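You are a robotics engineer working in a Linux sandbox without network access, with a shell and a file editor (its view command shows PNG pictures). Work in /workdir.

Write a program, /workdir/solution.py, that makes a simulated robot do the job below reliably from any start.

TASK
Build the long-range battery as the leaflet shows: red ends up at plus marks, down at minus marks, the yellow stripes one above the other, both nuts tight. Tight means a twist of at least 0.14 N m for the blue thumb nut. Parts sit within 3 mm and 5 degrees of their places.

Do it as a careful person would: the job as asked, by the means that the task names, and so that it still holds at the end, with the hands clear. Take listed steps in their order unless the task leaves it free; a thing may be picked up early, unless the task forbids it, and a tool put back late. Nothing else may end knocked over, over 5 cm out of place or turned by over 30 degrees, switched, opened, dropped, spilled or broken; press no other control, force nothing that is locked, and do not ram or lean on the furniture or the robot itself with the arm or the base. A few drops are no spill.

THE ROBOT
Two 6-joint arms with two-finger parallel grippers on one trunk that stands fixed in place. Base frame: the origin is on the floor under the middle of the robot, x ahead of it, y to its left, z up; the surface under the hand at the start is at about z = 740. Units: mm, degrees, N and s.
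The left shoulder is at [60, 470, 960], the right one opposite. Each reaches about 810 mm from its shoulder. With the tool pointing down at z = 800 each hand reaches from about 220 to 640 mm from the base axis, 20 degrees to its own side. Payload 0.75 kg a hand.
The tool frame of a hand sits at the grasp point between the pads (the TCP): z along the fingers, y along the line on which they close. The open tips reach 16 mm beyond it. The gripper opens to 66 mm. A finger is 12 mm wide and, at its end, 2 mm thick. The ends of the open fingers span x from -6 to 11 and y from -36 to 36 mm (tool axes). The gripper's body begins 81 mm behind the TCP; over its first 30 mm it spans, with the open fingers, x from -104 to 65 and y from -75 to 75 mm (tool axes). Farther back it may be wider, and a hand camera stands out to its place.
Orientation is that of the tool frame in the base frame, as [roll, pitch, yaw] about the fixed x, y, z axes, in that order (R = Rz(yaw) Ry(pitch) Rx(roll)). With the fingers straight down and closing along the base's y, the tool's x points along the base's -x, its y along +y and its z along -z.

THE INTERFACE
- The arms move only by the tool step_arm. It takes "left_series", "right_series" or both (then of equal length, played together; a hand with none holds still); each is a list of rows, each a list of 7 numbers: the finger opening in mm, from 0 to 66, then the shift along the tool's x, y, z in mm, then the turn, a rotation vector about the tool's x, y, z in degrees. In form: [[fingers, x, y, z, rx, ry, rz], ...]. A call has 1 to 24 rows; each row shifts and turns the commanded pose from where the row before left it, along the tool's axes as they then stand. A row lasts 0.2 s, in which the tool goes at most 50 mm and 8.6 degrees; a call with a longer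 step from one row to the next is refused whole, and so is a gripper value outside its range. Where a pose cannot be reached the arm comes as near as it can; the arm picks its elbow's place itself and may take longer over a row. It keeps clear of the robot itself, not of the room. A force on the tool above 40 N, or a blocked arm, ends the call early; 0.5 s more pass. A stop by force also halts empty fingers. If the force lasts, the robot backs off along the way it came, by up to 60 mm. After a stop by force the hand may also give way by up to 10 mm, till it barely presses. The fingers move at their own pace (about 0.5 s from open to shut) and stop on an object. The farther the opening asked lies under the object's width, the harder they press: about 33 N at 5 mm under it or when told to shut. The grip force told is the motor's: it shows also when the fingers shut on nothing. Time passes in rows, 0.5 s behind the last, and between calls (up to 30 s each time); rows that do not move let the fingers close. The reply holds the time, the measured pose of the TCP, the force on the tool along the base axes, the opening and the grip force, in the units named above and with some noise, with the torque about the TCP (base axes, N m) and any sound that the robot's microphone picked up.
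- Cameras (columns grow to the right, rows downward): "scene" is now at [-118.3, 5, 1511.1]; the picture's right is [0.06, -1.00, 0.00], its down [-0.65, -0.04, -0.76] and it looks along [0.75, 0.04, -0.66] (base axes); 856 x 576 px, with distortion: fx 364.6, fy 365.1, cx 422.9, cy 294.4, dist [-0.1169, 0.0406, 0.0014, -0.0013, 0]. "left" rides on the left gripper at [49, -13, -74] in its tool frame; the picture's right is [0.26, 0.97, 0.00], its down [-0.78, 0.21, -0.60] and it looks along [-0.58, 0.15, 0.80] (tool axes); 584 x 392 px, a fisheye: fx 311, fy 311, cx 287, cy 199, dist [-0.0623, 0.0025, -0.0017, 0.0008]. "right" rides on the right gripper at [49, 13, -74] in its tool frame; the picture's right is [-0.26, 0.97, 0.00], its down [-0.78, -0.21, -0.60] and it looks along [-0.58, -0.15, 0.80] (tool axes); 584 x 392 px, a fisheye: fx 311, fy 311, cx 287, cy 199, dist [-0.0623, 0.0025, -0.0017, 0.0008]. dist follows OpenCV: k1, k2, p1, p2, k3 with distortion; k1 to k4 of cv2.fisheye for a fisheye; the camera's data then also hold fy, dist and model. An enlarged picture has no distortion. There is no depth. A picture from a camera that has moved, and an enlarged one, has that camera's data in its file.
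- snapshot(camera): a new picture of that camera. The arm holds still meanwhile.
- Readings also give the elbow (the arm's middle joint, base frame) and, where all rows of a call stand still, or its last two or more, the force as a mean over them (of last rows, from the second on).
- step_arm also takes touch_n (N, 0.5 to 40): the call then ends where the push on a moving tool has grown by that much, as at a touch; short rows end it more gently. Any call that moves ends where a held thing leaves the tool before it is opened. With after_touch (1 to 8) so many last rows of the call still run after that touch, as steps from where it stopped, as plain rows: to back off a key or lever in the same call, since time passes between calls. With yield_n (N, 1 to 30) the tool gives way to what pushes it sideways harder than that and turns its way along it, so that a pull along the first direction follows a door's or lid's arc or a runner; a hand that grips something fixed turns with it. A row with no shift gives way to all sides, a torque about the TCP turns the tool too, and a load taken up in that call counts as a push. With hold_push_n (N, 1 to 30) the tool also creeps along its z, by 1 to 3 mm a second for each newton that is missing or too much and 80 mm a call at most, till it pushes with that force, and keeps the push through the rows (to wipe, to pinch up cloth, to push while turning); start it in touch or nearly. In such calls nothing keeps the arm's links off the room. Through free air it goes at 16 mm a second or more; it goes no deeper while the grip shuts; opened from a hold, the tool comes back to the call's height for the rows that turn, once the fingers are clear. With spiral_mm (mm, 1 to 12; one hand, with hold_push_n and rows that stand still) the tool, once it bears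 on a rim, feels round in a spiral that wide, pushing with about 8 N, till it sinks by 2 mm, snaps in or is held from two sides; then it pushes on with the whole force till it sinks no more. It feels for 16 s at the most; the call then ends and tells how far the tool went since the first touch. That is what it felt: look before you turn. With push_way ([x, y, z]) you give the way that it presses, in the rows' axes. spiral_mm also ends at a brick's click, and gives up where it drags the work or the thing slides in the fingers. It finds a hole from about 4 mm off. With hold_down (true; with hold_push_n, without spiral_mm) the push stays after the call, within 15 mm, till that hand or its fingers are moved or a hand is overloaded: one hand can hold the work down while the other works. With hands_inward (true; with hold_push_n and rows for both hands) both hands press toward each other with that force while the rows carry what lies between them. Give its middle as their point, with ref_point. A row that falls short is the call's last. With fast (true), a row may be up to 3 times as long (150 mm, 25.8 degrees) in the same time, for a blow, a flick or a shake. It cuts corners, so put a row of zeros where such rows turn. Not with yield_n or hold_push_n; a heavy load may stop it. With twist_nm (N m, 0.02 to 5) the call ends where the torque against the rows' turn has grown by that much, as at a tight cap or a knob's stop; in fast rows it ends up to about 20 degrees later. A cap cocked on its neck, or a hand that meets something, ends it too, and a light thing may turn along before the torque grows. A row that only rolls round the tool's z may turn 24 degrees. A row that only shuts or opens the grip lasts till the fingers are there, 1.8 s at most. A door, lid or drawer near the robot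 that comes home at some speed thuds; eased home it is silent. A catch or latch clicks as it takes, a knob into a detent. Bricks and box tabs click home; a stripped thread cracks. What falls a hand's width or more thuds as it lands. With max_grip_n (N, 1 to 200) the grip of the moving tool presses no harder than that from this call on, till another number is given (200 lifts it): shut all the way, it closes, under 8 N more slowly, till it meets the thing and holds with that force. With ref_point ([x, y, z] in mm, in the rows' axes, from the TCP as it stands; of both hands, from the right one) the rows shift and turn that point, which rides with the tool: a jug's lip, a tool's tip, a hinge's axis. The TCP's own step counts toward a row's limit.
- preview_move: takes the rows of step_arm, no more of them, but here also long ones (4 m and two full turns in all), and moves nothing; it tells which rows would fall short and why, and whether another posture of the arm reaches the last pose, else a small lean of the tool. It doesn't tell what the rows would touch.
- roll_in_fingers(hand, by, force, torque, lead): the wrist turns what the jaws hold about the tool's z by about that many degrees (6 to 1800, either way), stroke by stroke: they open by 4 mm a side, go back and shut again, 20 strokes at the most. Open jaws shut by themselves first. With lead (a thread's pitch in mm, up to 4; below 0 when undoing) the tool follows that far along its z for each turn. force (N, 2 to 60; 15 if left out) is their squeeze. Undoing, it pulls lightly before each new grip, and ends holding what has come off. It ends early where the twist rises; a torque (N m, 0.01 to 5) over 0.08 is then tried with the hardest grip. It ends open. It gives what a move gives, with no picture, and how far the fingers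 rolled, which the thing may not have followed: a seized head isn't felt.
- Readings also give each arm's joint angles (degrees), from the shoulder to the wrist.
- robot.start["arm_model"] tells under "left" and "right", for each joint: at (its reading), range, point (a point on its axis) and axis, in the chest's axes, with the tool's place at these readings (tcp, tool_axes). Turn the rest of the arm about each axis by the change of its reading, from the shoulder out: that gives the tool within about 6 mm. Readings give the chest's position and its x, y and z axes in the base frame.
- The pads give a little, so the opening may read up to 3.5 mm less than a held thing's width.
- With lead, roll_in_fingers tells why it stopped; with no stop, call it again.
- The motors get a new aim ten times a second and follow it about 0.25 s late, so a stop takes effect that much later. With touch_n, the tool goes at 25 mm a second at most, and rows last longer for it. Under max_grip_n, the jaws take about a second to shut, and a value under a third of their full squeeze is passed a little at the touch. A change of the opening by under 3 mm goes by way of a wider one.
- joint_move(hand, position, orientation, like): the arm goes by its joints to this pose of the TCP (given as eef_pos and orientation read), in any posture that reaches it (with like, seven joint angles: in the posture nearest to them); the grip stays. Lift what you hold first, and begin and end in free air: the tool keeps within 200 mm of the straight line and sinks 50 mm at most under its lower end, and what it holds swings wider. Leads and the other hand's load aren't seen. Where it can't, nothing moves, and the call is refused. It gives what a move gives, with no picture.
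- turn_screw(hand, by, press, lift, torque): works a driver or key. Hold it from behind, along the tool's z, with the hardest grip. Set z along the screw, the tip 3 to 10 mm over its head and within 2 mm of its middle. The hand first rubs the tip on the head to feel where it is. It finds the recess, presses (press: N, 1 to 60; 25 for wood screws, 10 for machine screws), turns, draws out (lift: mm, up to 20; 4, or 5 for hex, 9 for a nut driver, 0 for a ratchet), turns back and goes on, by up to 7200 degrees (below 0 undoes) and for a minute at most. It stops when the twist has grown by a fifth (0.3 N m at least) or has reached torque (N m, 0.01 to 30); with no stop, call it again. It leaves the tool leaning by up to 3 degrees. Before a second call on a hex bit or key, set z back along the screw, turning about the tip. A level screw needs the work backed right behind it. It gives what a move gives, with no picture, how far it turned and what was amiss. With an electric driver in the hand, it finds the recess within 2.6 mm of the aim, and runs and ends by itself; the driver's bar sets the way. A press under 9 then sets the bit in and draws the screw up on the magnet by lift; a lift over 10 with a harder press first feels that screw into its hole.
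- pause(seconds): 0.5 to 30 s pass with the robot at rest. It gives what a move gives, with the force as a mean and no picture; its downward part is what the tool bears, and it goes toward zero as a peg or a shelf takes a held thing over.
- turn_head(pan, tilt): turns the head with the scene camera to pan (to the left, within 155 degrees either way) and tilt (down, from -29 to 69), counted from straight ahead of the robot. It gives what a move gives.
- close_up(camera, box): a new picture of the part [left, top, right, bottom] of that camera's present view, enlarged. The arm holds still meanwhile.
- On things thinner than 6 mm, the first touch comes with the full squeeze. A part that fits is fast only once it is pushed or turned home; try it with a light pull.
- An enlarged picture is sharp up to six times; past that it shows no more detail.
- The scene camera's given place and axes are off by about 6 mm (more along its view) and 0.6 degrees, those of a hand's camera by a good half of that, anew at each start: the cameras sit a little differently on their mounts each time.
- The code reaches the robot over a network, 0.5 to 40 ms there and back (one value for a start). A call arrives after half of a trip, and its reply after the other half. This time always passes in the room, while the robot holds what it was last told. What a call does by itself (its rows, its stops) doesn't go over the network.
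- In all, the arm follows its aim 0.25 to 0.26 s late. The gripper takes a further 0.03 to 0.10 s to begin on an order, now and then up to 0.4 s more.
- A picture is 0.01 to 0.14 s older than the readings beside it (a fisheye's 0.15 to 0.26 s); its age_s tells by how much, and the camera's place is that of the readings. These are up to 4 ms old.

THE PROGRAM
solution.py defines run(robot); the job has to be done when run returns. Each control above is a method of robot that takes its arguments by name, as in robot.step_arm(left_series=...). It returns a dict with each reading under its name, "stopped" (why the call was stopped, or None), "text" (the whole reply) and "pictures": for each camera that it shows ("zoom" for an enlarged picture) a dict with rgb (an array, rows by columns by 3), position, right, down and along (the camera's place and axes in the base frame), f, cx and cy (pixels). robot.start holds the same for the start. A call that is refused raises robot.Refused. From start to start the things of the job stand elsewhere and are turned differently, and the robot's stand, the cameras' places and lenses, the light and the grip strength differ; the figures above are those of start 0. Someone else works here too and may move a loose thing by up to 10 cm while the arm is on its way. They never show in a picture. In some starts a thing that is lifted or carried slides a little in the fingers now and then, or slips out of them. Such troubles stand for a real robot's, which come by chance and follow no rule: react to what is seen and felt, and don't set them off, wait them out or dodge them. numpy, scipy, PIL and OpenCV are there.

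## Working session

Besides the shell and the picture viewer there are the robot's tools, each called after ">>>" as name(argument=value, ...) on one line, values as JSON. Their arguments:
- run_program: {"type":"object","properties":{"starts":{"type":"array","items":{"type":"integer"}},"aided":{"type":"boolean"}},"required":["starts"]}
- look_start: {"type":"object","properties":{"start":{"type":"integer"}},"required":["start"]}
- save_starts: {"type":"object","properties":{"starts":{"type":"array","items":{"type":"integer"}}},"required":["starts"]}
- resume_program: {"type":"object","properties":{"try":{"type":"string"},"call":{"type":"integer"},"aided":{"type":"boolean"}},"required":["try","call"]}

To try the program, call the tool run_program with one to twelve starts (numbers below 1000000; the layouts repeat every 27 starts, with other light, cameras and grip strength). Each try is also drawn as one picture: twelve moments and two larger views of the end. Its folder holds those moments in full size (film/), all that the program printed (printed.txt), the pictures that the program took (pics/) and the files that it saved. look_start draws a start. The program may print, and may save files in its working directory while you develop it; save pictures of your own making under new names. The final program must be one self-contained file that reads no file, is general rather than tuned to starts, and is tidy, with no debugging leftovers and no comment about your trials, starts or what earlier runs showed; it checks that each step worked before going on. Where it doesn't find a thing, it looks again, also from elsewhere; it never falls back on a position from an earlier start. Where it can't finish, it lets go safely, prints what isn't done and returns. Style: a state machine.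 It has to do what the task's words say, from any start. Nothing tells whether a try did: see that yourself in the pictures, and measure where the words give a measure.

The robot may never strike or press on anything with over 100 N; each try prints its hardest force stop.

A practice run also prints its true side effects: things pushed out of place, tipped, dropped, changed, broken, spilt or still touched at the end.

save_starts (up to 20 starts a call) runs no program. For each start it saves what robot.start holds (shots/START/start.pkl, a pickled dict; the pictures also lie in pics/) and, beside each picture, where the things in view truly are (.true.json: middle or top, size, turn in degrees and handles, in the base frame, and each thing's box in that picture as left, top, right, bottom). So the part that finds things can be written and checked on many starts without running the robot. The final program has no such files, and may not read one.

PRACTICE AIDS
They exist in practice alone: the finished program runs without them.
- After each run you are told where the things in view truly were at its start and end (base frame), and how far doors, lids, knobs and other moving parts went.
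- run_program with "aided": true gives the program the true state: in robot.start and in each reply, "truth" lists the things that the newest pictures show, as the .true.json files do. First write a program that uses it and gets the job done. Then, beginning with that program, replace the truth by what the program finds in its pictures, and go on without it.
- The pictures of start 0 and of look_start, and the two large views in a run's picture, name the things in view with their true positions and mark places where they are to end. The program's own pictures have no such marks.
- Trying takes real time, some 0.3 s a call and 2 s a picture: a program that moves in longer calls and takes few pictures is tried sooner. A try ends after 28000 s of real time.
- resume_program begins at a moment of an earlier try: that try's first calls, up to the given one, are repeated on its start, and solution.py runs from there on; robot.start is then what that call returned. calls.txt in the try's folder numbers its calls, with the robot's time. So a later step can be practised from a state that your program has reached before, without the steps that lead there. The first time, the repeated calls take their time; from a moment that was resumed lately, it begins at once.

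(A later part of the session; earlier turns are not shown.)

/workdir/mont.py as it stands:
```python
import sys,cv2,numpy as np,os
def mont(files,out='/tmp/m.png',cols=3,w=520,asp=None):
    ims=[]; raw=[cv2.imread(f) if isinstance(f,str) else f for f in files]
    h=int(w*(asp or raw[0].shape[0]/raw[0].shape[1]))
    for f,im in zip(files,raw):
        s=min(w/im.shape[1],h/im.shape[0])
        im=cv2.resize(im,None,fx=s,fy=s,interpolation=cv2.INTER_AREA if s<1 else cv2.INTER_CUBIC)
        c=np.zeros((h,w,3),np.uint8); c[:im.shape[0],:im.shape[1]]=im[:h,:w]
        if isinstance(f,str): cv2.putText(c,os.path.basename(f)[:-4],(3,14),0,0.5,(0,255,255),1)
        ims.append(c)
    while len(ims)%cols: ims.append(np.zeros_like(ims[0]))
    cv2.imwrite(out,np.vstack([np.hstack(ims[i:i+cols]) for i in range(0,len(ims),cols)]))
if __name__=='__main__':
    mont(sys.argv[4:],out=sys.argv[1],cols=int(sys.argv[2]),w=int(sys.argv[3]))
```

```bash
cd /workdir && cat lib.py x.py dev.py t14.py
```

```text
import glob,json,pickle,sys,os
for f in sorted(glob.glob('/workdir/src/[a-y]_*.py')): exec(compile(open(f).read(),f,'exec'))
from mont import mont
np.set_printoptions(precision=2,suppress=True,linewidth=200)
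def data(f):
    d=json.load(open(f+'.json')); d['rgb']=cv2.imread(f+'.png')[...,::-1].copy(); return d
def view(f): return View(data(f))
def overlay(ms,k=1):
    ms=ms if isinstance(ms,list) else [ms]
    im=np.ascontiguousarray((255*(ms[0].view.rgb[...,::-1].clip(0,255)/255.)**0.7).astype(np.uint8))
    for m in ms:
      if len(m.good):
        for p,g in zip(m.edges.pixels,m.good): cv2.circle(im,(int(p[0]+.5),int(p[1]+.5)),1,(0,255,0) if g else (0,0,255),-1)
    return im
def calibrate(views,Ts,make,p,free,spans=(4,3,3,3,3),spread=(3,3,3,10,10,10),groups=None,loose=1.0):
    """joint fit of shape parameters and poses; groups: views sharing a pose"""
    p=dict(p); groups=groups or list(range(len(views))); Ts=list(Ts); nf=len(free)
    for span in spans:
        N=nf+6*len(Ts); H=np.zeros((N,N)); b=np.zeros(N); allr=[]
        H[:nf,:nf]+=np.eye(nf)*0.3
        for g in range(len(Ts)): H[nf+6*g:nf+6*g+6,nf+6*g:nf+6*g+6]+=np.diag(1/np.array(spread,float)**2)
        for vi,(v,g) in enumerate(zip(views,groups)):
            T=Ts[g]; sh=make(p,vi); e=Edges(v,sh,T,spacing=3); o,ex,st=e.profiles(v,span)
            pick=(st/(1+(o/(2*e.slack[:,None]*loose))**2)).argmax(1); ar=np.arange(len(e)); sure=st[ar,pick]; t=np.where(sure>0,ex[ar,pick],0)
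            c=e.slack*loose*max(1,span/3); w=sure/(1+(t/c)**2)**2/c**2; allr+=list(np.abs(t[sure>.15]))
            J=np.zeros((len(e),N)); J[:,nf+6*g:nf+6*g+6]=e.jacobian
            from scipy.spatial import cKDTree
            for k,name in enumerate(free):
                sh2=make(dict(p,**{name:p[name]+0.02}),vi)
                for pi,(A,B) in enumerate(zip(sh,sh2)):
                    sel=e.part==pi
                    if not sel.any() or np.allclose(A.points,B.points): continue
                    n=len(A.points); ii,jj=np.triu_indices(n,1); P=e.points[sel]
                    a=A.points[ii]; d=A.points[jj]-a; L2=(d*d).sum(1)+1e-12
                    if n>40:
                        uv=v.pixels(apply(T,A.points)); od=cv2.convexHull(uv.astype(np.float32),returnPoints=False).ravel(); ii,jj=od,np.roll(od,-1); a=A.points[ii]; d=A.points[jj]-a; L2=(d*d).sum(1)+1e-12
                    s=(((P[:,None]-a)*d).sum(2)/L2).clip(0,1); dist=norm(a+d*s[...,None]-P[:,None],axis=2)+1e-7*np.sqrt(L2); m=dist.argmin(1); s=s[np.arange(len(P)),m][:,None]
                    P2=B.points[ii[m]]*(1-s)+B.points[jj[m]]*s; P1=A.points[ii[m]]*(1-s)+A.points[jj[m]]*s
                    J[sel,k]=((v.pixels(apply(T,P2))-v.pixels(apply(T,P1)))*e.normals[sel]).sum(1)/0.02
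            H+=J.T@(J*w[:,None]); b+=J.T@(w*t)
        x=np.linalg.solve(H,b)
        for k,name in enumerate(free): p[name]+=x[k]
        Ts=[T@pose(x[nf+6*g+3:nf+6*g+6],turn(x[nf+6*g:nf+6*g+3])) for g,T in enumerate(Ts)]
    print({k:round(float(v),2) for k,v in p.items()},'median res',round(float(np.median(allr)),3))
    return p,Ts
# experiment helpers
from lib import *
from dev import Log
np.set_printoptions(precision=2,suppress=True,linewidth=200)
def down(yaw,lean=0): return turn((0,0,yaw))@turn((0,180+lean,0))
N=[0]
def save(ms,tag=''):
    N[0]+=1; cv2.imwrite(f'o{N[0]:02d}_{tag}.png',overlay(ms))
def mount(a):
    a.grip(46); a.link.call('pause',seconds=.5); sh=fingers(a.read('grip_width')); v=a.picture(apply(a.tool,box((0,8),(-36,36),(10,))))
    G,sc=slid(v,sh,inv(a.mount),80); m=Match(v,sh,G,(.5,.5,.5,4,4,4),12); print('mount',m.quality(),inv(m.pose)[:3,3]-a.mount[:3,3]); a.mount=inv(m.pose)
def sight(a,v,shape,W,mm,spread,bl=(),tag=''):
    C=a.tool@a.mount; G=inv(C)@W; b=moved(fingers(a.read('grip_width')),inv(a.mount))+moved(bl,inv(C)); best=None
    for dy in ((0,-4,4) if spread[2]>2 else (0,)):
        g=G@level(0,0,0,dy)
        if mm>3: g,sc=slid(v,shape,g,min(160,mm*v.focal[0]/G[2,3]),b)
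        m=Match(v,shape,g,spread,24 if spread[0]>2 else 12,b)
        if best is None or m.quality()>best.quality(): best=m
    P=C@best.pose; print(' see',tag,round(best.quality(),2),P[:3,3],'yaw',round(yaw_of(P),2),'axis',np.degrees(P[:2,2])); save(best,tag); return P,best
SP=np.array([1,1,1,3,3,3,4,4,4,.4,.4,2,2,1.])
def calib(a,W,views):
    S=[]; x=np.zeros(14)
    for k,(yaw,lean) in enumerate(views):
        R=down(yaw,lean); T=pose(W[:3,3]+[0,0,20]-R@[-10,0,105],R); assert a.reaches(T),a.solve(T); a.travel(T)
        v=a.picture(apply(W,box((-75,75),(-55,55),(10,)))); P,m=sight(a,v,HOLDER,W@level(*x[11:13],0,x[13]),35 if k==0 else 12,(4,4,4,10,10,10) if k==0 else (2,2,2,6,6,6),tag='cal')
        S.append((a.joints,a.mount@m.pose))
        def f(x):
            a.error=x[:11]; r=[x/SP]
            for q,s in S:
                o=inv(W@level(*x[11:13],0,x[13]))@a.true(q)@s; r.append(np.r_[turn_of(o[:3,:3])/.15,o[:3,3]/.4])
            return np.concatenate(r)
        s=least_squares(f,x); x=s.x; f(x); print('cal',x,round(s.cost,1))
    return W@level(*x[11:13],0,x[13])
def heading(a,p): d=np.array(p[:2])-a.shoulder[:2]; return np.degrees(np.arctan2(d[1],d[0]))
def err(a,T,pt=(0,0,10)): return apply(a.tool,pt)-apply(T,pt)
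def st(a,tag=''): r=a.link.readings; print(tag,'#',a.link.robot.n,'t',r['t'],a.tool[:3,3],'F',a.read('wrist_force'),'M',a.read('moment'),'g',a.read('grip_width'),a.read('finger_force'),'e',a.command-a.balance(a.joints),r['stopped'] or '')
def truth(link,name): return [t for t in link.readings['truth'] if name in t['name']]
def tpose(t):
    c=t['centre']; z=t['foot_top_z']
    return pose((c[0],c[1],z[1]),turn((180,0,0))) if t['tilt']>170 else level(c[0],c[1],z[0],t['yaw'])
def settle(a,T,pt,up=10,tol=.7,n=5):
    for i in range(n):
        a.line(T,step=5); e=err(a,T,pt); print('  settle',e)
        if norm(e[:2])<tol: break
        if i<n-1: a.line(raised(T,up),step=10)
def pick_cell(a,C,lean,dyaw=0,zg=61):
    h=heading(a,C[:3,3]); R=down(h+dyaw,lean); pin=np.array([3.,0,8]); zg=zg if C[2,2]>0 else zg-70
    G=lambda C: pose(C[:3,3]+[0,0,zg]-R@pin,R)
    a.opening=40; a.travel(raised(G(C),110)); a.line(raised(G(C),35)); v=a.picture(apply(C,box((-20,20),(-20,20),(0,70))))
    C,m=sight(a,v,CELL,C,15,(.4,.4,.1,8,8,2),[] if C[2,2]>0 else [Part(box((-30,30),(-30,30),(740,760))+[*C[:2,3],0],None)],tag='cell'); a.line(G(C),step=6); print('grasp err',err(a,G(C)))
    a.grip(0); held=inv(a.tool)@C; a.line(raised(a.tool,110)); st(a,'up'); a.link.call('pause',seconds=.5)
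    v=a.picture(apply(a.tool@held,box((-15,15),(-15,15),(0,70)))); P,m=sight(a,v,CELL,a.tool@held,6,(4,4,.1,3,3,3),tag='held'); return inv(a.tool)@P
def both(a,H,held,shape=CELL,seated=[]):
    v=a.picture(apply(H,box((-61,61),(-38,38),(20,))))
    P=a.tool@held
    H,m=sight(a,v,HOLDER,H,8,(1,1,1,4,4,4),moved(shape,P)+sum([moved(CELL,H@s) for s in seated],[]),tag='holder'); return H,held
def resync(a,up):
    a.command=a.joints; a.line(raised(a.tool,up),free=False); t=a.tool; a.jump(raised(t,10))

def keep(link,arms,*x): pickle.dump((x,[{k:v for k,v in a.__dict__.items() if k not in('link','lens')} for a in arms]),open(f'state{link.robot.n}.pkl','wb')); print('STATE',link.robot.n)
def restore(robot,f,start):
    link=Link(Log(robot)); s0=pickle.load(open(f'/workdir/shots/{start}/start.pkl','rb')); x,ds=pickle.load(open('/workdir/runs/'+f,'rb')); arms=[]
    for d in ds: a=Arm.__new__(Arm); a.__dict__.update(d); a.link=link; a.lens=Lens(s0['pictures'][a.side]); arms.append(a)
    link.call('pause',seconds=.5); return link,arms,x
import numpy as np, pickle, time, json
from scipy.spatial.transform import Rotation as Rot
def rpy(o): return Rot.from_euler('xyz', o, degrees=True).as_matrix()
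def torpy(R): return Rot.from_matrix(R).as_euler('xyz', degrees=True)
class Log:
    def __init__(s, robot):
        s.r=robot; s.n=0; s.log=[]; s.last=robot.start
        s.Refused=robot.Refused; s.start=robot.start
    def __getattr__(s, name):
        f=getattr(s.r,name)
        def g(**kw):
            t0=time.time()
            r=f(**kw); s.n+=1
            d={k:v for k,v in r.items() if k!='pictures'}
            d['pics']=list(r.get('pictures',{}).keys())
            s.log.append((s.n,name,kw,d,time.time()-t0))
            if 'left_eef_pos' in r: s.last=r
            pickle.dump(s.log,open('log.pkl','wb'))
            return r
        return g
def show(r,h,tag=''):
    print(tag, r.get('t'), r[h+'_eef_pos'], r[h+'_orientation'], 'F',r[h+'_wrist_force'], 'M',r[h+'_moment'], 'g',r[h+'_grip_width'], r[h+'_finger_force'], r['stopped'])
from cam import *
class H:
    def __init__(s,R,h):
        s.R=R; s.h=h; r=R.start
        s.raw=Cam(r['pictures'][h]); s.M=np.linalg.inv(s.read())@s.raw.T; s.C=s.read(); s.g=66
    def read(s):
        r=s.R.last; return pose(rpy(r[s.h+'_orientation']),r[s.h+'_eef_pos'])
    def jm(s,p,Rm):
        s.C=pose(Rm,p); return s.R.joint_move(hand=s.h,position=list(map(float,p)),orientation=list(map(float,torpy(Rm))))
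    def go(s,p,Rm=None,step=30,g=None,**kw):
        if g is not None: s.g=g
        T=pose(s.C[:3,:3] if Rm is None else Rm,p); w=logr(s.C[:3,:3].T@T[:3,:3]); d=T[:3,3]-s.C[:3,3]
        n=int(max(1,np.ceil(np.linalg.norm(d)/step),np.ceil(np.degrees(np.linalg.norm(w))/8)))
        rows=[]; C=s.C
        for i in range(n):
            t=C[:3,:3].T@d/n; rows.append([float(x) for x in [s.g,*t,*np.degrees(w/n)]]); C=C@pose(rotv(w/n),t)
        s.C=C
        for i in range(0,n,24): r=s.R.step_arm(**{s.h+'_series':rows[i:i+24]},**kw)
        return r
    def zoom(s,P,half):
        u,v=s.raw.proj(P,s.read()@s.M)
        u=np.clip(u,half,584-half); v=np.clip(v,half/4,392-half/4)
        return s.R.close_up(camera=s.h,box=[int(u-half),int(v-half/4),int(u+half),int(v+half/4)])
def down(yaw,lean=0):
    return rotv([0,0,np.radians(yaw)])@rpy([180,0,180])@rotv([0,np.radians(lean),0])
from x import *
import collections
S=collections.defaultdict(list)
for s in range(14):
    d=glob.glob(f'runs/02[23]_start{s}')[0]; T=json.load(open(d+'/truth.json'))
    out={}
    for k in (5,6):
        v=view(f'{d}/pics/00{k}_zoom'); L=np.log(v.rgb+4); P=inv(v.frame)
        g=np.stack(np.meshgrid(np.arange(280,660,10),np.arange(-420,560,10),[740]),-1).reshape(-1,3); px=v.pixels(apply(P,g)); px=px[v.inside(px)]
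        c=v.colours(px[None],L)[0]; A=lambda p:(lambda u:np.stack([u[...,0]**0,u[...,0],u[...,1],u[...,0]**2,u[...,0]*u[...,1],u[...,1]**2],-1))(p/400-1)
        w=(norm(c-np.median(c,0),axis=1)<.4)*1.
        for i in range(4): co=np.linalg.lstsq(A(px)*w[:,None],c*w[:,None],rcond=None)[0]; r=c-A(px)@co; w=(norm(r,axis=1)<.2)*1.
        yy,xx=np.mgrid[:576,:856]; R=L-A(np.stack([xx,yy],-1))@co; F=np.dstack([R.mean(2),R[...,0]-R[...,1],R[...,2]-R[...,1]]).astype(np.float32)
        cv2.imwrite(f'/tmp/n{s}_{k}.png',(np.exp(R)*170).clip(0,255)[...,::-1])
        for t in T:
            n=t['name']; c0=np.array(t['centre'])
            if 'teal cell' in n: pts={'teal':c0+(0,0,-12)}; pts.update({'red':c0+(0,0,21)} if t['tilt']<90 else {})
            elif 'nut' in n: pts={'blue':c0}
            elif 'rack' in n: pts={'wood':apply(level(*c0,t['yaw']),(21,0,10))}
            else: continue
            for key,p in pts.items():
                q=v.pixels(apply(P,p))
                if v.inside(q,30):
                    x,y=q.astype(int); win=F[y-22:y+22,x-22:x+22].reshape(-1,3); dirn={'teal':(0,-1,0),'red':(0,1,0),'blue':(0,0,1),'wood':(0,.3,-1)}[key]
                    S[key].append(np.median(win[np.argsort(win@dirn)[-200:]],0))
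    print(s,np.exp(co[0]).round(0),np.std(r[w>0],0))
for k,v in S.items(): print(k,len(v),np.min(v,0),np.median(v,0),np.max(v,0))
mont([f'/tmp/n{s}_{k}.png' for s in range(4,14) for k in (5,6)],cols=4,w=440)
```

```bash
cd /workdir && sed -i 's/np.mgrid\[:576,:856\]/np.mgrid[:L.shape[0],:L.shape[1]]/' t14.py && python3 t14.py; cat solution.py; cat runs/023_start5/truth.json | head -c 3000; cat mont.py
```

```text
0 [151. 156. 150.] [0.03 0.03 0.03]
1 [170. 169. 159.] [0.03 0.03 0.03]
2 [182. 181. 166.] [0.03 0.03 0.03]
3 [129. 136. 140.] [0.04 0.04 0.04]
4 [159. 160. 160.] [0.03 0.03 0.03]
import sys; sys.path.insert(0,'/workdir')
from x import *
def run(robot):
    link=Link(Log(robot)); arms=[Arm(link,s) for s in ('left','right')]
    for a,s in zip(arms,(1,-1)):
        a.jump(pose((300,s*500,990),down(s*7)))
    r=link.call('turn_head',pan=6,tilt=52)
    d=r['pictures']['scene'] if 'scene' in r['pictures'] else link.call('snapshot',camera='scene')['pictures']['scene']
    print(list(r['pictures'])); lens=Lens(d)
    def zoom(points,least=72):
        px=lens.pixels(apply(inv(lens.frame),points)); c=(px.min(0)+px.max(0))/2; half=max(least,*(np.ptp(px,axis=0)/2*(1,856/576)))*np.array([1,576/856])
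        c=np.clip(c,half,lens.size-half); v=link.close_up('scene',np.r_[c-half,c+half]); print(c,half,v.focal); return v
    zoom(np.vstack([box((215,770),(70,600),(740,)),[(720,300,830)]])); T=list(link.readings['truth'])
    zoom(np.vstack([box((215,770),(-460,70),(740,)),[(720,-200,830)]])); T+=link.readings['truth']
    for name in ('holder','lid'):
        t=[t for t in T if name in t['name']][0]; zoom(np.array([t['centre']]))
    json.dump(list({(t['name'],tuple(t['centre'])):t for t in T}.values()),open('truth.json','w'))
[{"name": "cell holder", "centre": [396.0, 113.0, 784.0], "size": [122.0, 76.0, 87.0], "yaw": 9.0, "tilt": 0, "foot_top_z": [740.0, 827.0]}, {"name": "teal cell", "centre": [502.0, 45.0, 775.0], "size": [21.0, 21.0, 70.0], "yaw": 144.0, "tilt": 0, "foot_top_z": [740.0, 810.0]}, {"name": "teal cell", "centre": [435.0, -93.0, 780.0], "size": [21.0, 21.0, 70.0], "yaw": -90.0, "tilt": 180, "foot_top_z": [745.0, 815.0]}, {"name": "teal cell", "centre": [369.0, 440.0, 775.0], "size": [21.0, 21.0, 70.0], "yaw": 26.0, "tilt": 0, "foot_top_z": [740.0, 810.0]}, {"name": "teal cell", "centre": [435.0, -9.0, 780.0], "size": [21.0, 21.0, 70.0], "yaw": -90.0, "tilt": 180, "foot_top_z": [745.0, 815.0]}, {"name": "teal cell", "centre": [587.0, -51.0, 775.0], "size": [21.0, 21.0, 70.0], "yaw": 170.0, "tilt": 0, "foot_top_z": [740.0, 810.0]}, {"name": "teal cell", "centre": [616.0, 123.0, 780.0], "size": [21.0, 21.0, 70.0], "yaw": -87.0, "tilt": 180, "foot_top_z": [745.0, 815.0]}, {"name": "contact lid", "centre": [544.0, 457.0, 751.0], "size": [122.0, 76.0, 22.0], "yaw": -78.0, "tilt": 0, "foot_top_z": [740.0, 762.0]}, {"name": "blue thumb nut", "centre": [402.0, -199.0, 747.0], "size": [19.0, 19.0, 14.0], "yaw": 153.0, "tilt": 0, "foot_top_z": [740.0, 754.0]}, {"name":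 "blue thumb nut", "centre": [514.0, -199.0, 747.0], "size": [19.0, 19.0, 14.0], "yaw": 101.0, "tilt": 0, "foot_top_z": [740.0, 754.0]}, {"name": "flight stack plate", "centre": [403.0, -698.0, 751.0], "size": [54.0, 94.0, 22.0], "yaw": -87.0, "tilt": 0, "foot_top_z": [740.0, 762.0]}, {"name": "blue motor arm", "centre": [405.0, -781.0, 760.0], "size": [142.0, 34.0, 41.0], "yaw": 4.0, "tilt": 0, "foot_top_z": [740.0, 781.0]}, {"name": "red motor arm", "centre": [400.0, -853.0, 760.0], "size": [142.0, 34.0, 41.0], "yaw": 2.0, "tilt": 0, "foot_top_z": [740.0, 781.0]}]import sys,cv2,numpy as np,os
def mont(files,out='/tmp/m.png',cols=3,w=520,asp=None):
    ims=[]; raw=[cv2.imread(f) if isinstance(f,str) else f for f in files]
    h=int(w*(asp or raw[0].shape[0]/raw[0].shape[1]))
    for f,im in zip(files,raw):
        s=min(w/im.shape[1],h/im.shape[0])
        im=cv2.resize(im,None,fx=s,fy=s,interpolation=cv2.INTER_AREA if s<1 else cv2.INTER_CUBIC)
        c=np.zeros((h,w,3),np.uint8); c[:im.shape[0],:im.shape[1]]=im[:h,:w]
        if isinstance(f,str): cv2.putText(c,os.path.basename(f)[:-4],(3,14),0,0.5,(0,255,255),1)
        ims.append(c)
    while len(ims)%cols: ims.append(np.zeros_like(ims[0]))
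    cv2.imwrite(out,np.vstack([np.hstack(ims[i:i+cols]) for i in range(0,len(ims),cols)]))
if __name__=='__main__':
    mont(sys.argv[4:],out=sys.argv[1],cols=int(sys.argv[2]),w=int(sys.argv[3]))[ WARN:0@0.324] global loadsave.cpp:1063 imwrite_ Unsupported depth image for selected encoder is fallbacked to CV_8U.
Traceback (most recent call last):
  File "/workdir/t14.py", line 8, in <module>
    v=view(f'{d}/pics/00{k}_zoom'); L=np.log(v.rgb+4); P=inv(v.frame)
  File "/workdir/lib.py", line 7, in view
    def view(f): return View(data(f))
                             ~~~~^^^
  File "/workdir/lib.py", line 6, in data
    d=json.load(open(f+'.json')); d['rgb']=cv2.imread(f+'.png')[...,::-1].copy(); return d
                ~~~~^^^^^^^^^^^
FileNotFoundError: [Errno 2] No such file or directory: 'runs/023_start5/pics/005_zoom.json'
```

```bash
cd /workdir && cat runs/019_start5/solution.py; echo ------; cat runs/014_start5/solution.py; echo -----; cat runs/013_start5/solution.py; echo ----; cat runs/020_start5/solution.py; ls runs
```

```text
import sys; sys.path.insert(0,'/workdir')
from x import *
def run(robot):
    link,(L,Q),(H,held,cells,corr)=restore(robot,'018_start5/state47.pkl',5); a=L; sx,sy=STUDS[1]
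    BUILT=HOLDER+sum([moved(CELL,c@level(0,0,-.3),.4,'cell') for c in cells],[])+moved(LID,level(0,0,74.5),.4)
    def show(tag):
        p=apply(inv(H)@a.tool,(0,0,16.5))-(sx,sy,0)
        print(tag,link.robot.n,'j6 %.1f'%a.joints[5],'e',a.command-a.balance(a.joints),'Mz',a.read('moment')[2],'Fz',a.read('wrist_force')[2],'g',a.read('grip_width'),p,[(t["centre"],t["yaw"],t['tilt']) for n in ("nut","holder",'lid') for t in truth(link,n) if t['centre'][2]>760],link.readings.get('sound',''))
    def spin(to,step=23,**kw):
        d=to-a.command[5]; n=int(np.ceil(abs(d)/step)); 
        for f in range(0,n,24):
            r=link.call('step_arm',left_series=[[float(a.opening),0,0,0,0,0,d/n]]*min(24,n-f),**kw)
            if r['stopped']: a.command=a.joints; a.centre=a.balance(a.joints); print(r['stopped']); return False
        a.command=np.r_[a.command[:5],to]; a.centre=np.r_[a.centre[:5],to]; return True
    def goal():
        R=down(heading(a,apply(H,(sx,sy,0)))); q=a.solve(pose(apply(H,(sx,sy,86))-R@[0,0,16.5],R)); q[5]=a.command[5]; return q
    spin(160); a.grip(34); spin(-160); a.grip(0); spin(0); show('nut1'); a.grip(34); a.line(raised(a.tool,80)); a.travel(pose((300,480,960),down(0)))
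    def pick(a,Nn):
        R=down(heading(a,Nn[:3,3])); G=lambda p,R=R: pose(np.array(p)+[0,0,2.5]-R@[0.5,0,16.5],R)
        a.opening=36; a.travel(raised(G(Nn[:3,3]),170)); a.line(raised(G(Nn[:3,3]),30))
        v=a.picture(apply(Nn,box((-20,20),(-20,20),(0,14)))); Nn,m=sight(a,v,NUT,Nn,10,(.3,.3,.1,8,8,1),tag='nut'); a.follow([a.solve(G(Nn[:3,3]))-(0,k,0,0,0,0) for k in (1.5,1.1,.7)])
        a.aim((0.5,0,16.5),Nn[:3,3]+[0,0,2.5],1); a.dip((0.5,0,16.5),Nn[2,3]+2.5); a.grip(0); held=inv(a.tool)@Nn
        a.line(raised(a.tool,150)); v=a.picture(apply(a.tool@held,box((-14,14),(-14,14),(0,14)))); P,m=sight(a,v,NUT,a.tool@held,3,(2,2,.1,2,2,2),tag='heldnut'); return inv(a.tool)@P
    a=Q; held=pick(a,level(514,-199,740)); S=pose((300,-40,740),(a.tool@held)[:3,:3]); a.travel(raised(S@inv(held),150)); a.line(raised(S@inv(held),-1),step=8,free=False); a.grip(30); a.line(raised(a.tool,150)); a.travel(pose((300,-480,960),down(0)))
    a=L; held=pick(a,level(300,-40,740)); print(held[:3,3])
    BUILT+=moved(NUT,level(sx,sy,81.5),.8); sx,sy=STUDS[0]; tip=held[:3,3]; R=down(heading(a,apply(H,(sx,sy,0))))
    T=lambda z: pose(apply(H,(sx,sy,z))-R@tip,R)
    a.travel(T(150)); a.line(T(115)); v=a.picture(apply(H,box((-65,65),(-42,42),(0,100)))); H,m=sight(a,v,BUILT,H,12,(1,1,3,4,4,4),moved(NUT,a.tool@held),tag='built')
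    a.line(T(105),step=8); a.follow([a.solve(T(88.5))-(0,k,0,0,0,0) for k in (1.1,.7)])
    v=a.picture(apply(H,box((-65,65),(-42,42),(0,100)))); H,m=sight(a,v,BUILT,H,0,(.3,.3,.5,2,2,1),moved(NUT,a.tool@held),tag='built')
    a.aim(tip,apply(H,(sx,sy,88))); print('left',a.dip(tip,H[2,3]+81.5)); show('on'); keep(link,(L,Q),H,held,cells,corr)
    spin(160); show('turn'); corr=np.array([.1,-.05,.4,0,-.1,0])
    for k in range(9):
        a.play([a.balance(goal())+corr]); a.grip(34); spin(-160)
        for n in range(3):
            v=a.picture(apply(H,box((-65,65),(-42,42),(70,100)))); H,m=sight(a,v,BUILT+moved(NUT,level(sx,sy,max(81,84-.7*k)),.8),H,3,(.3,.3,1,2,2,1),tag='built')
            p=apply(inv(H)@a.tool,(0,0,16.5))-(sx,sy,86)
            if norm(p[:2])<2 and abs(p[2])<2.5: break
            corr[:3]+=0.5*np.linalg.solve(a.jacobian(a.joints,(0,0,16.5))[:,:3],-H[:3,:3]@p); a.play([a.balance(goal())+corr]); spin(-120); spin(-160); print('  corr',p,corr)
        a.grip(0); show('shut')
        if k==4: break
        ok=spin(160,14,twist_nm=.12); show('turn')
        if not ok: break
    keep(link,(L,Q),H,held,cells,corr)
    for to in range(-140,161,20):
        spin(to,5); show('slow')
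        if a.read('moment')[2]>.25: break
    a.picture(apply(H,box((-65,65),(-42,42),(70,100))))
------
import sys; sys.path.insert(0,'/workdir')
from x import *
def run(robot):
    link,(L,Q),(H,seated)=restore(robot,'013_start5/state175.pkl',5); a=L
    cells=[level(25,-22,75)@pose((0,0,0),turn((180,0,0))),level(25,22,5),level(0,-22,5),level(0,22,75)@pose((0,0,0),turn((180,0,0))),level(-25,-22,75)@pose((0,0,0),turn((180,0,0)))]
    FULL=HOLDER+sum([moved(CELL,c@level(0,0,-.3),.4,'cell') for c in cells],[])
    D=level(544,457,740,-78); g=pose((0,0,0),down(90,-15)); g[:3,3]=np.array([0,0,16])-g[:3,:3]@[3.4,0,12]
    a.opening=56; a.travel(raised(D@g,150)); a.line(raised(D@g,60)); v=a.picture(apply(D,box((-65,65),(-42,42),(0,20))))
    D,m=sight(a,v,LID,D,15,(1,1,2,8,8,3),tag='lid'); a.line(D@g,step=6); print('err',err(a,D@g)); a.grip(0); st(a); held=inv(a.tool)@D
    a.line(raised(a.tool,150)); link.call('pause',seconds=.5); v=a.picture(apply(a.tool@held,box((-65,65),(-42,42),(0,20))))
    P,m=sight(a,v,LID,a.tool@held,5,(3,3,3,3,3,3),tag='heldlid'); held=inv(a.tool)@P
    T=lambda z,y=0: H@level(0,y,z)@inv(held)
    print(a.solve(T(130)),a.solve(T(88)))
    a.travel(T(130,50)); a.line(T(110,50)); v=a.picture(apply(H,box((-65,65),(-42,42),(0,80)))); H,m=sight(a,v,FULL,H,8,(1,1,1,4,4,4),moved(LID,a.tool@held),tag='full')
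    a.line(T(105),step=8)
    for attempt in range(4):
        a.follow([a.solve(T(87.5))-(0,k,0,0,0,0) for k in (1.1,.7)])
        v=a.picture(apply(H,box((-65,65),(-42,42),(0,100)))); P,m=sight(a,v,LID,a.tool@held,0,(1,1,1,1,1,1),tag='heldlid'); held=inv(a.tool)@P
        H,m=sight(a,v,FULL,H,0,(.3,.3,.5,2,2,1),moved(LID,a.tool@held),tag='full')
        tip=apply(held,(0,9,0)); a.aim(tip,apply(H,(0,9,87))); rel=inv(H)@a.tool@held; print('rel',turn_of(rel[:3,:3]),rel[:3,3])
        left=a.dip(tip,H[2,3]+81); rel=inv(H)@a.tool@held; print('dip',left,turn_of(rel[:3,:3]),rel[:3,3])
        if left<3: break
        a.line(raised(a.tool,10),free=False)
    a.line(T(73),step=4,free=False); rel=inv(H)@a.tool@held; print('seat',turn_of(rel[:3,:3]),rel[:3,3]); st(a)
    a.line(raised(a.tool,.5),free=False); a.grip(50); a.line(raised(a.tool,60)); a.picture(apply(H,box((-65,65),(-42,42),(0,100))))
    a.travel(pose((300,480,960),down(0)))
    a=Q; Nn=level(402,-199,740); h=heading(a,Nn[:3,3]); R=down(h,0); G=lambda p,R=R: pose(np.array(p)+[0,0,2.5]-R@[0,0,16.5],R)
    a.opening=36; a.travel(raised(G(Nn[:3,3]),150)); a.line(raised(G(Nn[:3,3]),60)); v=a.picture(apply(Nn,box((-110,110),(-110,110),(0,))))
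    print(truth(link,'nut')); Nn=min([tpose(t) for t in truth(link,'nut')],key=lambda c:c[0,3]); a.line(raised(G(Nn[:3,3]),30))
    v=a.picture(apply(Nn,box((-20,20),(-20,20),(0,14)))); Nn,m=sight(a,v,NUT,Nn,10,(.3,.3,.1,8,8,1),tag='nut'); a.line(G(Nn[:3,3]),step=5); print(err(a,G(Nn[:3,3]))); a.grip(0); st(a); held=inv(a.tool)@Nn
    a.line(raised(a.tool,150)); v=a.picture(apply(a.tool@held,box((-14,14),(-14,14),(0,14)))); P,m=sight(a,v,NUT,a.tool@held,3,(2,2,.1,2,2,2),tag='heldnut'); held=inv(a.tool)@P; print(held)
    S=pose((300,20,740),Nn[:3,:3]); a.travel(raised(S@inv(held),150)); a.line(raised(S@inv(held),-1),step=8,free=False); a.grip(30); a.line(raised(a.tool,150)); a.travel(pose((300,-480,960),down(0)))
    a=L; Nn=S; h=heading(a,Nn[:3,3]); R=down(h,0); G=lambda p,R=R: pose(np.array(p)+[0,0,2.5]-R@[0,0,16.5],R)
    a.opening=36; a.travel(raised(G(Nn[:3,3]),170)); a.line(raised(G(Nn[:3,3]),30))
    v=a.picture(apply(Nn,box((-20,20),(-20,20),(0,14)))); Nn,m=sight(a,v,NUT,Nn,10,(.3,.3,.1,8,8,1),tag='nut'); a.follow([a.solve(G(Nn[:3,3]))-(0,k,0,0,0,0) for k in (1.5,1.1,.7)])
    a.aim((0,0,16.5),Nn[:3,3]+[0,0,2.5]); a.dip((0,0,16.5),Nn[2,3]+2.5); print(err(a,G(Nn[:3,3]))); a.grip(0); st(a); held=inv(a.tool)@Nn
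    a.line(raised(a.tool,150)); v=a.picture(apply(a.tool@held,box((-14,14),(-14,14),(0,14)))); P,m=sight(a,v,NUT,a.tool@held,3,(2,2,.1,2,2,2),tag='heldnut'); held=inv(a.tool)@P; print(held)
    keep(link,(L,Q),H,held,FULL and cells)
-----
import sys; sys.path.insert(0,'/workdir')
from x import *
def run(robot):
    link=Link(Log(robot)); L,Q=Arm(link,'left'),Arm(link,'right')
    H=tpose(truth(link,'holder')[0]); cells=[tpose(t) for t in truth(link,'teal')]
    park={L:pose((300,480,960),down(0)),Q:pose((300,-480,960),down(0))}
    for a in (L,Q): a.jump(park[a]); mount(a)
    h=heading(Q,H[:3,3]); calib(Q,H,[(h,-32),(h+25,-38),(h-25,-40)]); Q.travel(park[Q])
    h=heading(L,H[:3,3]); H=calib(L,H,[(h,0),(h+40,-30),(h-50,-25)])
    cell=lambda x,y:min(cells,key=lambda c:norm(c[:2,3]-[x,y])); seated=[]
    for a,C,sock,lean,yaw in [(L,cell(435,-93),(25,-22),-38,-15),(L,cell(502,45),(25,22),-15,-15),(L,cell(369,440),(0,-22),0,9),(L,cell(435,-9),(0,22),-15,0),(L,cell(616,123),(-25,-22),-28,-15)]:
        print('=====',a.side,sock)
        held=pick_cell(a,C,lean); up=C[2,2]>0
        def tip(): return apply(held,(0,0,0 if up else 70))
        def target(z,off=(0,0)):
            R=down(yaw,lean); R=swing(R@held[:3,2]*(1 if up else -1),UP)@R
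            return pose(apply(H,(sock[0]+off[0],sock[1]+off[1],z))-R@tip(),R)
        off=(-2,sock[1]/10)
        a.travel(target(110)); a.line(target(85,off)); H,held=both(a,H,held,seated=seated); a.line(target(40,off),step=8)
        for attempt in range(4):
            a.follow([a.solve(target(20))-(0,k,0,0,0,0) for k in (.9,.7)])
            for k in range(3):
                H,held=both(a,H,held,seated=seated)
                if a.aim(tip(),apply(H,(*sock,20)))<1: break
            left=a.dip(tip(),H[2,3]+14); print('dip',left,apply(inv(H)@a.tool,tip())-[*sock,0])
            if left<3: break
            a.line(raised(a.tool,10),free=False)
        a.line(target(2),step=4,free=False); print('seat',apply(inv(H)@a.tool,tip())-[*sock,0]); st(a)
        a.line(raised(a.tool,.5),free=False); a.grip(28); a.line(raised(a.tool,60)); seated.append(level(*sock,5))
    keep(link,(L,Q),H,seated)
----
import sys; sys.path.insert(0,'/workdir')
from x import *
def run(robot):
    link,(L,Q),(H,held,cells,corr)=restore(robot,'019_start5/state90.pkl',5); a=L; sx,sy=STUDS[0]; a.command[5]=160
    def show(tag):
        p=apply(inv(H)@a.tool,(0,0,16.5))-(sx,sy,0)
        print(tag,link.robot.n,'j6 %.1f'%a.joints[5],'e6 %.2f'%(a.command-a.joints)[5],'Mz',a.read('moment')[2],'Fz',a.read('wrist_force')[2],'g',a.read('grip_width'),p.round(1),[(t["centre"][2],t["yaw"]) for n in ("nut","holder") for t in truth(link,n) if t['centre'][2]>760],link.readings.get('sound',''))
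    def spin(to,step=23,**kw):
        d=to-a.command[5]; n=int(np.ceil(abs(d)/step)); 
        for f in range(0,n,24):
            r=link.call('step_arm',left_series=[[float(a.opening),0,0,0,0,0,d/n]]*min(24,n-f),**kw)
            if r['stopped']: a.command=a.joints; a.centre=a.balance(a.joints); print(r['stopped']); return False
        a.command=np.r_[a.command[:5],to]; a.centre=np.r_[a.centre[:5],to]; return True
    a.grip(34); spin(-160); a.grip(0); keep(link,(L,Q),H,held,cells,corr); n=0
    for k in range(2):
      for to in range(-150,161,10):
        spin(to,5); show('slow')
        n+=a.read('moment')[2]>.17
        if n>5: return
      a.grip(34); spin(-160); a.grip(0); keep(link,(L,Q),H,held,cells,corr)
002_start0
003_start5
004_start5
005_start5
006_start32
006_start5
007_start11
007_start5
008_start5
009_start5
010_start5
011_start5
012_start5
013_start5
014_start5
015_start5
016_start5
017_start5
018_start5
019_start5
020_start5
021_start5
022_start0
022_start1
022_start2
022_start3
023_start10
023_start11
023_start12
023_start13
023_start4
023_start5
023_start6
023_start7
023_start8
023_start9
```

```bash
cd /workdir && ls runs/023_start5/pics runs/023_start6/pics runs/023_start4/pics; cat runs/023_start5/calls.txt; cat runs/023_start5/printed.txt
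```

```text
runs/023_start4/pics:
000_left.json
000_left.png
000_right.json
000_right.png
000_scene.json
000_scene.png
004_scene.json
004_scene.png
005_zoom.json
005_zoom.png
006_zoom.json
006_zoom.png
007_zoom.json
007_zoom.png
008_zoom.json
008_zoom.png

runs/023_start5/pics:
000_left.json
000_left.png
000_right.json
000_right.png
000_scene.json
000_scene.png
005_scene.json
005_scene.png
006_zoom.json
006_zoom.png
007_zoom.json
007_zoom.png
008_zoom.json
008_zoom.png
009_zoom.json
009_zoom.png

runs/023_start6/pics:
000_left.json
000_left.png
000_right.json
000_right.png
000_scene.json
000_scene.png
004_scene.json
004_scene.png
005_zoom.json
005_zoom.png
006_zoom.json
006_zoom.png
007_zoom.json
007_zoom.png
008_zoom.json
008_zoom.png
1 2.1 s joint_move
2 4.0 s joint_move
3 5.0 s turn_head
4 5.0 s snapshot
5 5.1 s close_up
6 5.2 s close_up
7 5.2 s close_up
8 5.3 s close_up
[]
[313.47 290.2 ] [134.25  90.34] [1102.7 1102.7]
[529.45 305.68] [139.95  94.17] [1056.2 1056.2]
[402.39 302.38] [72.   48.45] [2150.5 2150.5]
[291.03 257.89] [72.   48.45] [2057.4 2057.4]
```

```bash
cd /workdir && sed -i "s#v=view(f'{d}/pics/00{k}_zoom')#v=view(sorted(glob.glob(d+'/pics/*zoom.png'))[k-5][:-4])#" t14.py && python3 t14.py 2>&1 | grep -v WARN
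```

```text
0 [151. 156. 150.] [0.03 0.03 0.03]
1 [170. 169. 159.] [0.03 0.03 0.03]
2 [182. 181. 166.] [0.03 0.03 0.03]
3 [129. 136. 140.] [0.04 0.04 0.04]
4 [159. 160. 160.] [0.03 0.03 0.03]
5 [175. 175. 168.] [0.03 0.03 0.03]
6 [185. 186. 177.] [0.03 0.03 0.03]
7 [142. 145. 148.] [0.04 0.04 0.04]
8 [172. 168. 162.] [0.03 0.03 0.03]
9 [206. 203. 188.] [0.03 0.03 0.03]
10 [207. 199. 189.] [0.03 0.03 0.03]
11 [222. 217. 206.] [0.02 0.03 0.03]
12 [157. 155. 146.] [0.03 0.03 0.03]
13 [165. 169. 168.] [0.03 0.03 0.03]
teal 102 [-0.96 -1.01 -0.03] [-0.78 -0.69  0.03] [-0.23 -0.2   0.1 ]
red 54 [-0.84  0.19 -0.05] [-0.66  1.15 -0.03] [-0.16  1.26  0.03]
wood 14 [-1.81  0.22 -0.6 ] [-0.52  0.26 -0.41] [-0.35  0.4  -0.35]
blue 28 [-1.   -0.76  0.58] [-0.86 -0.71  0.6 ] [-0.7  -0.68  0.62]
```

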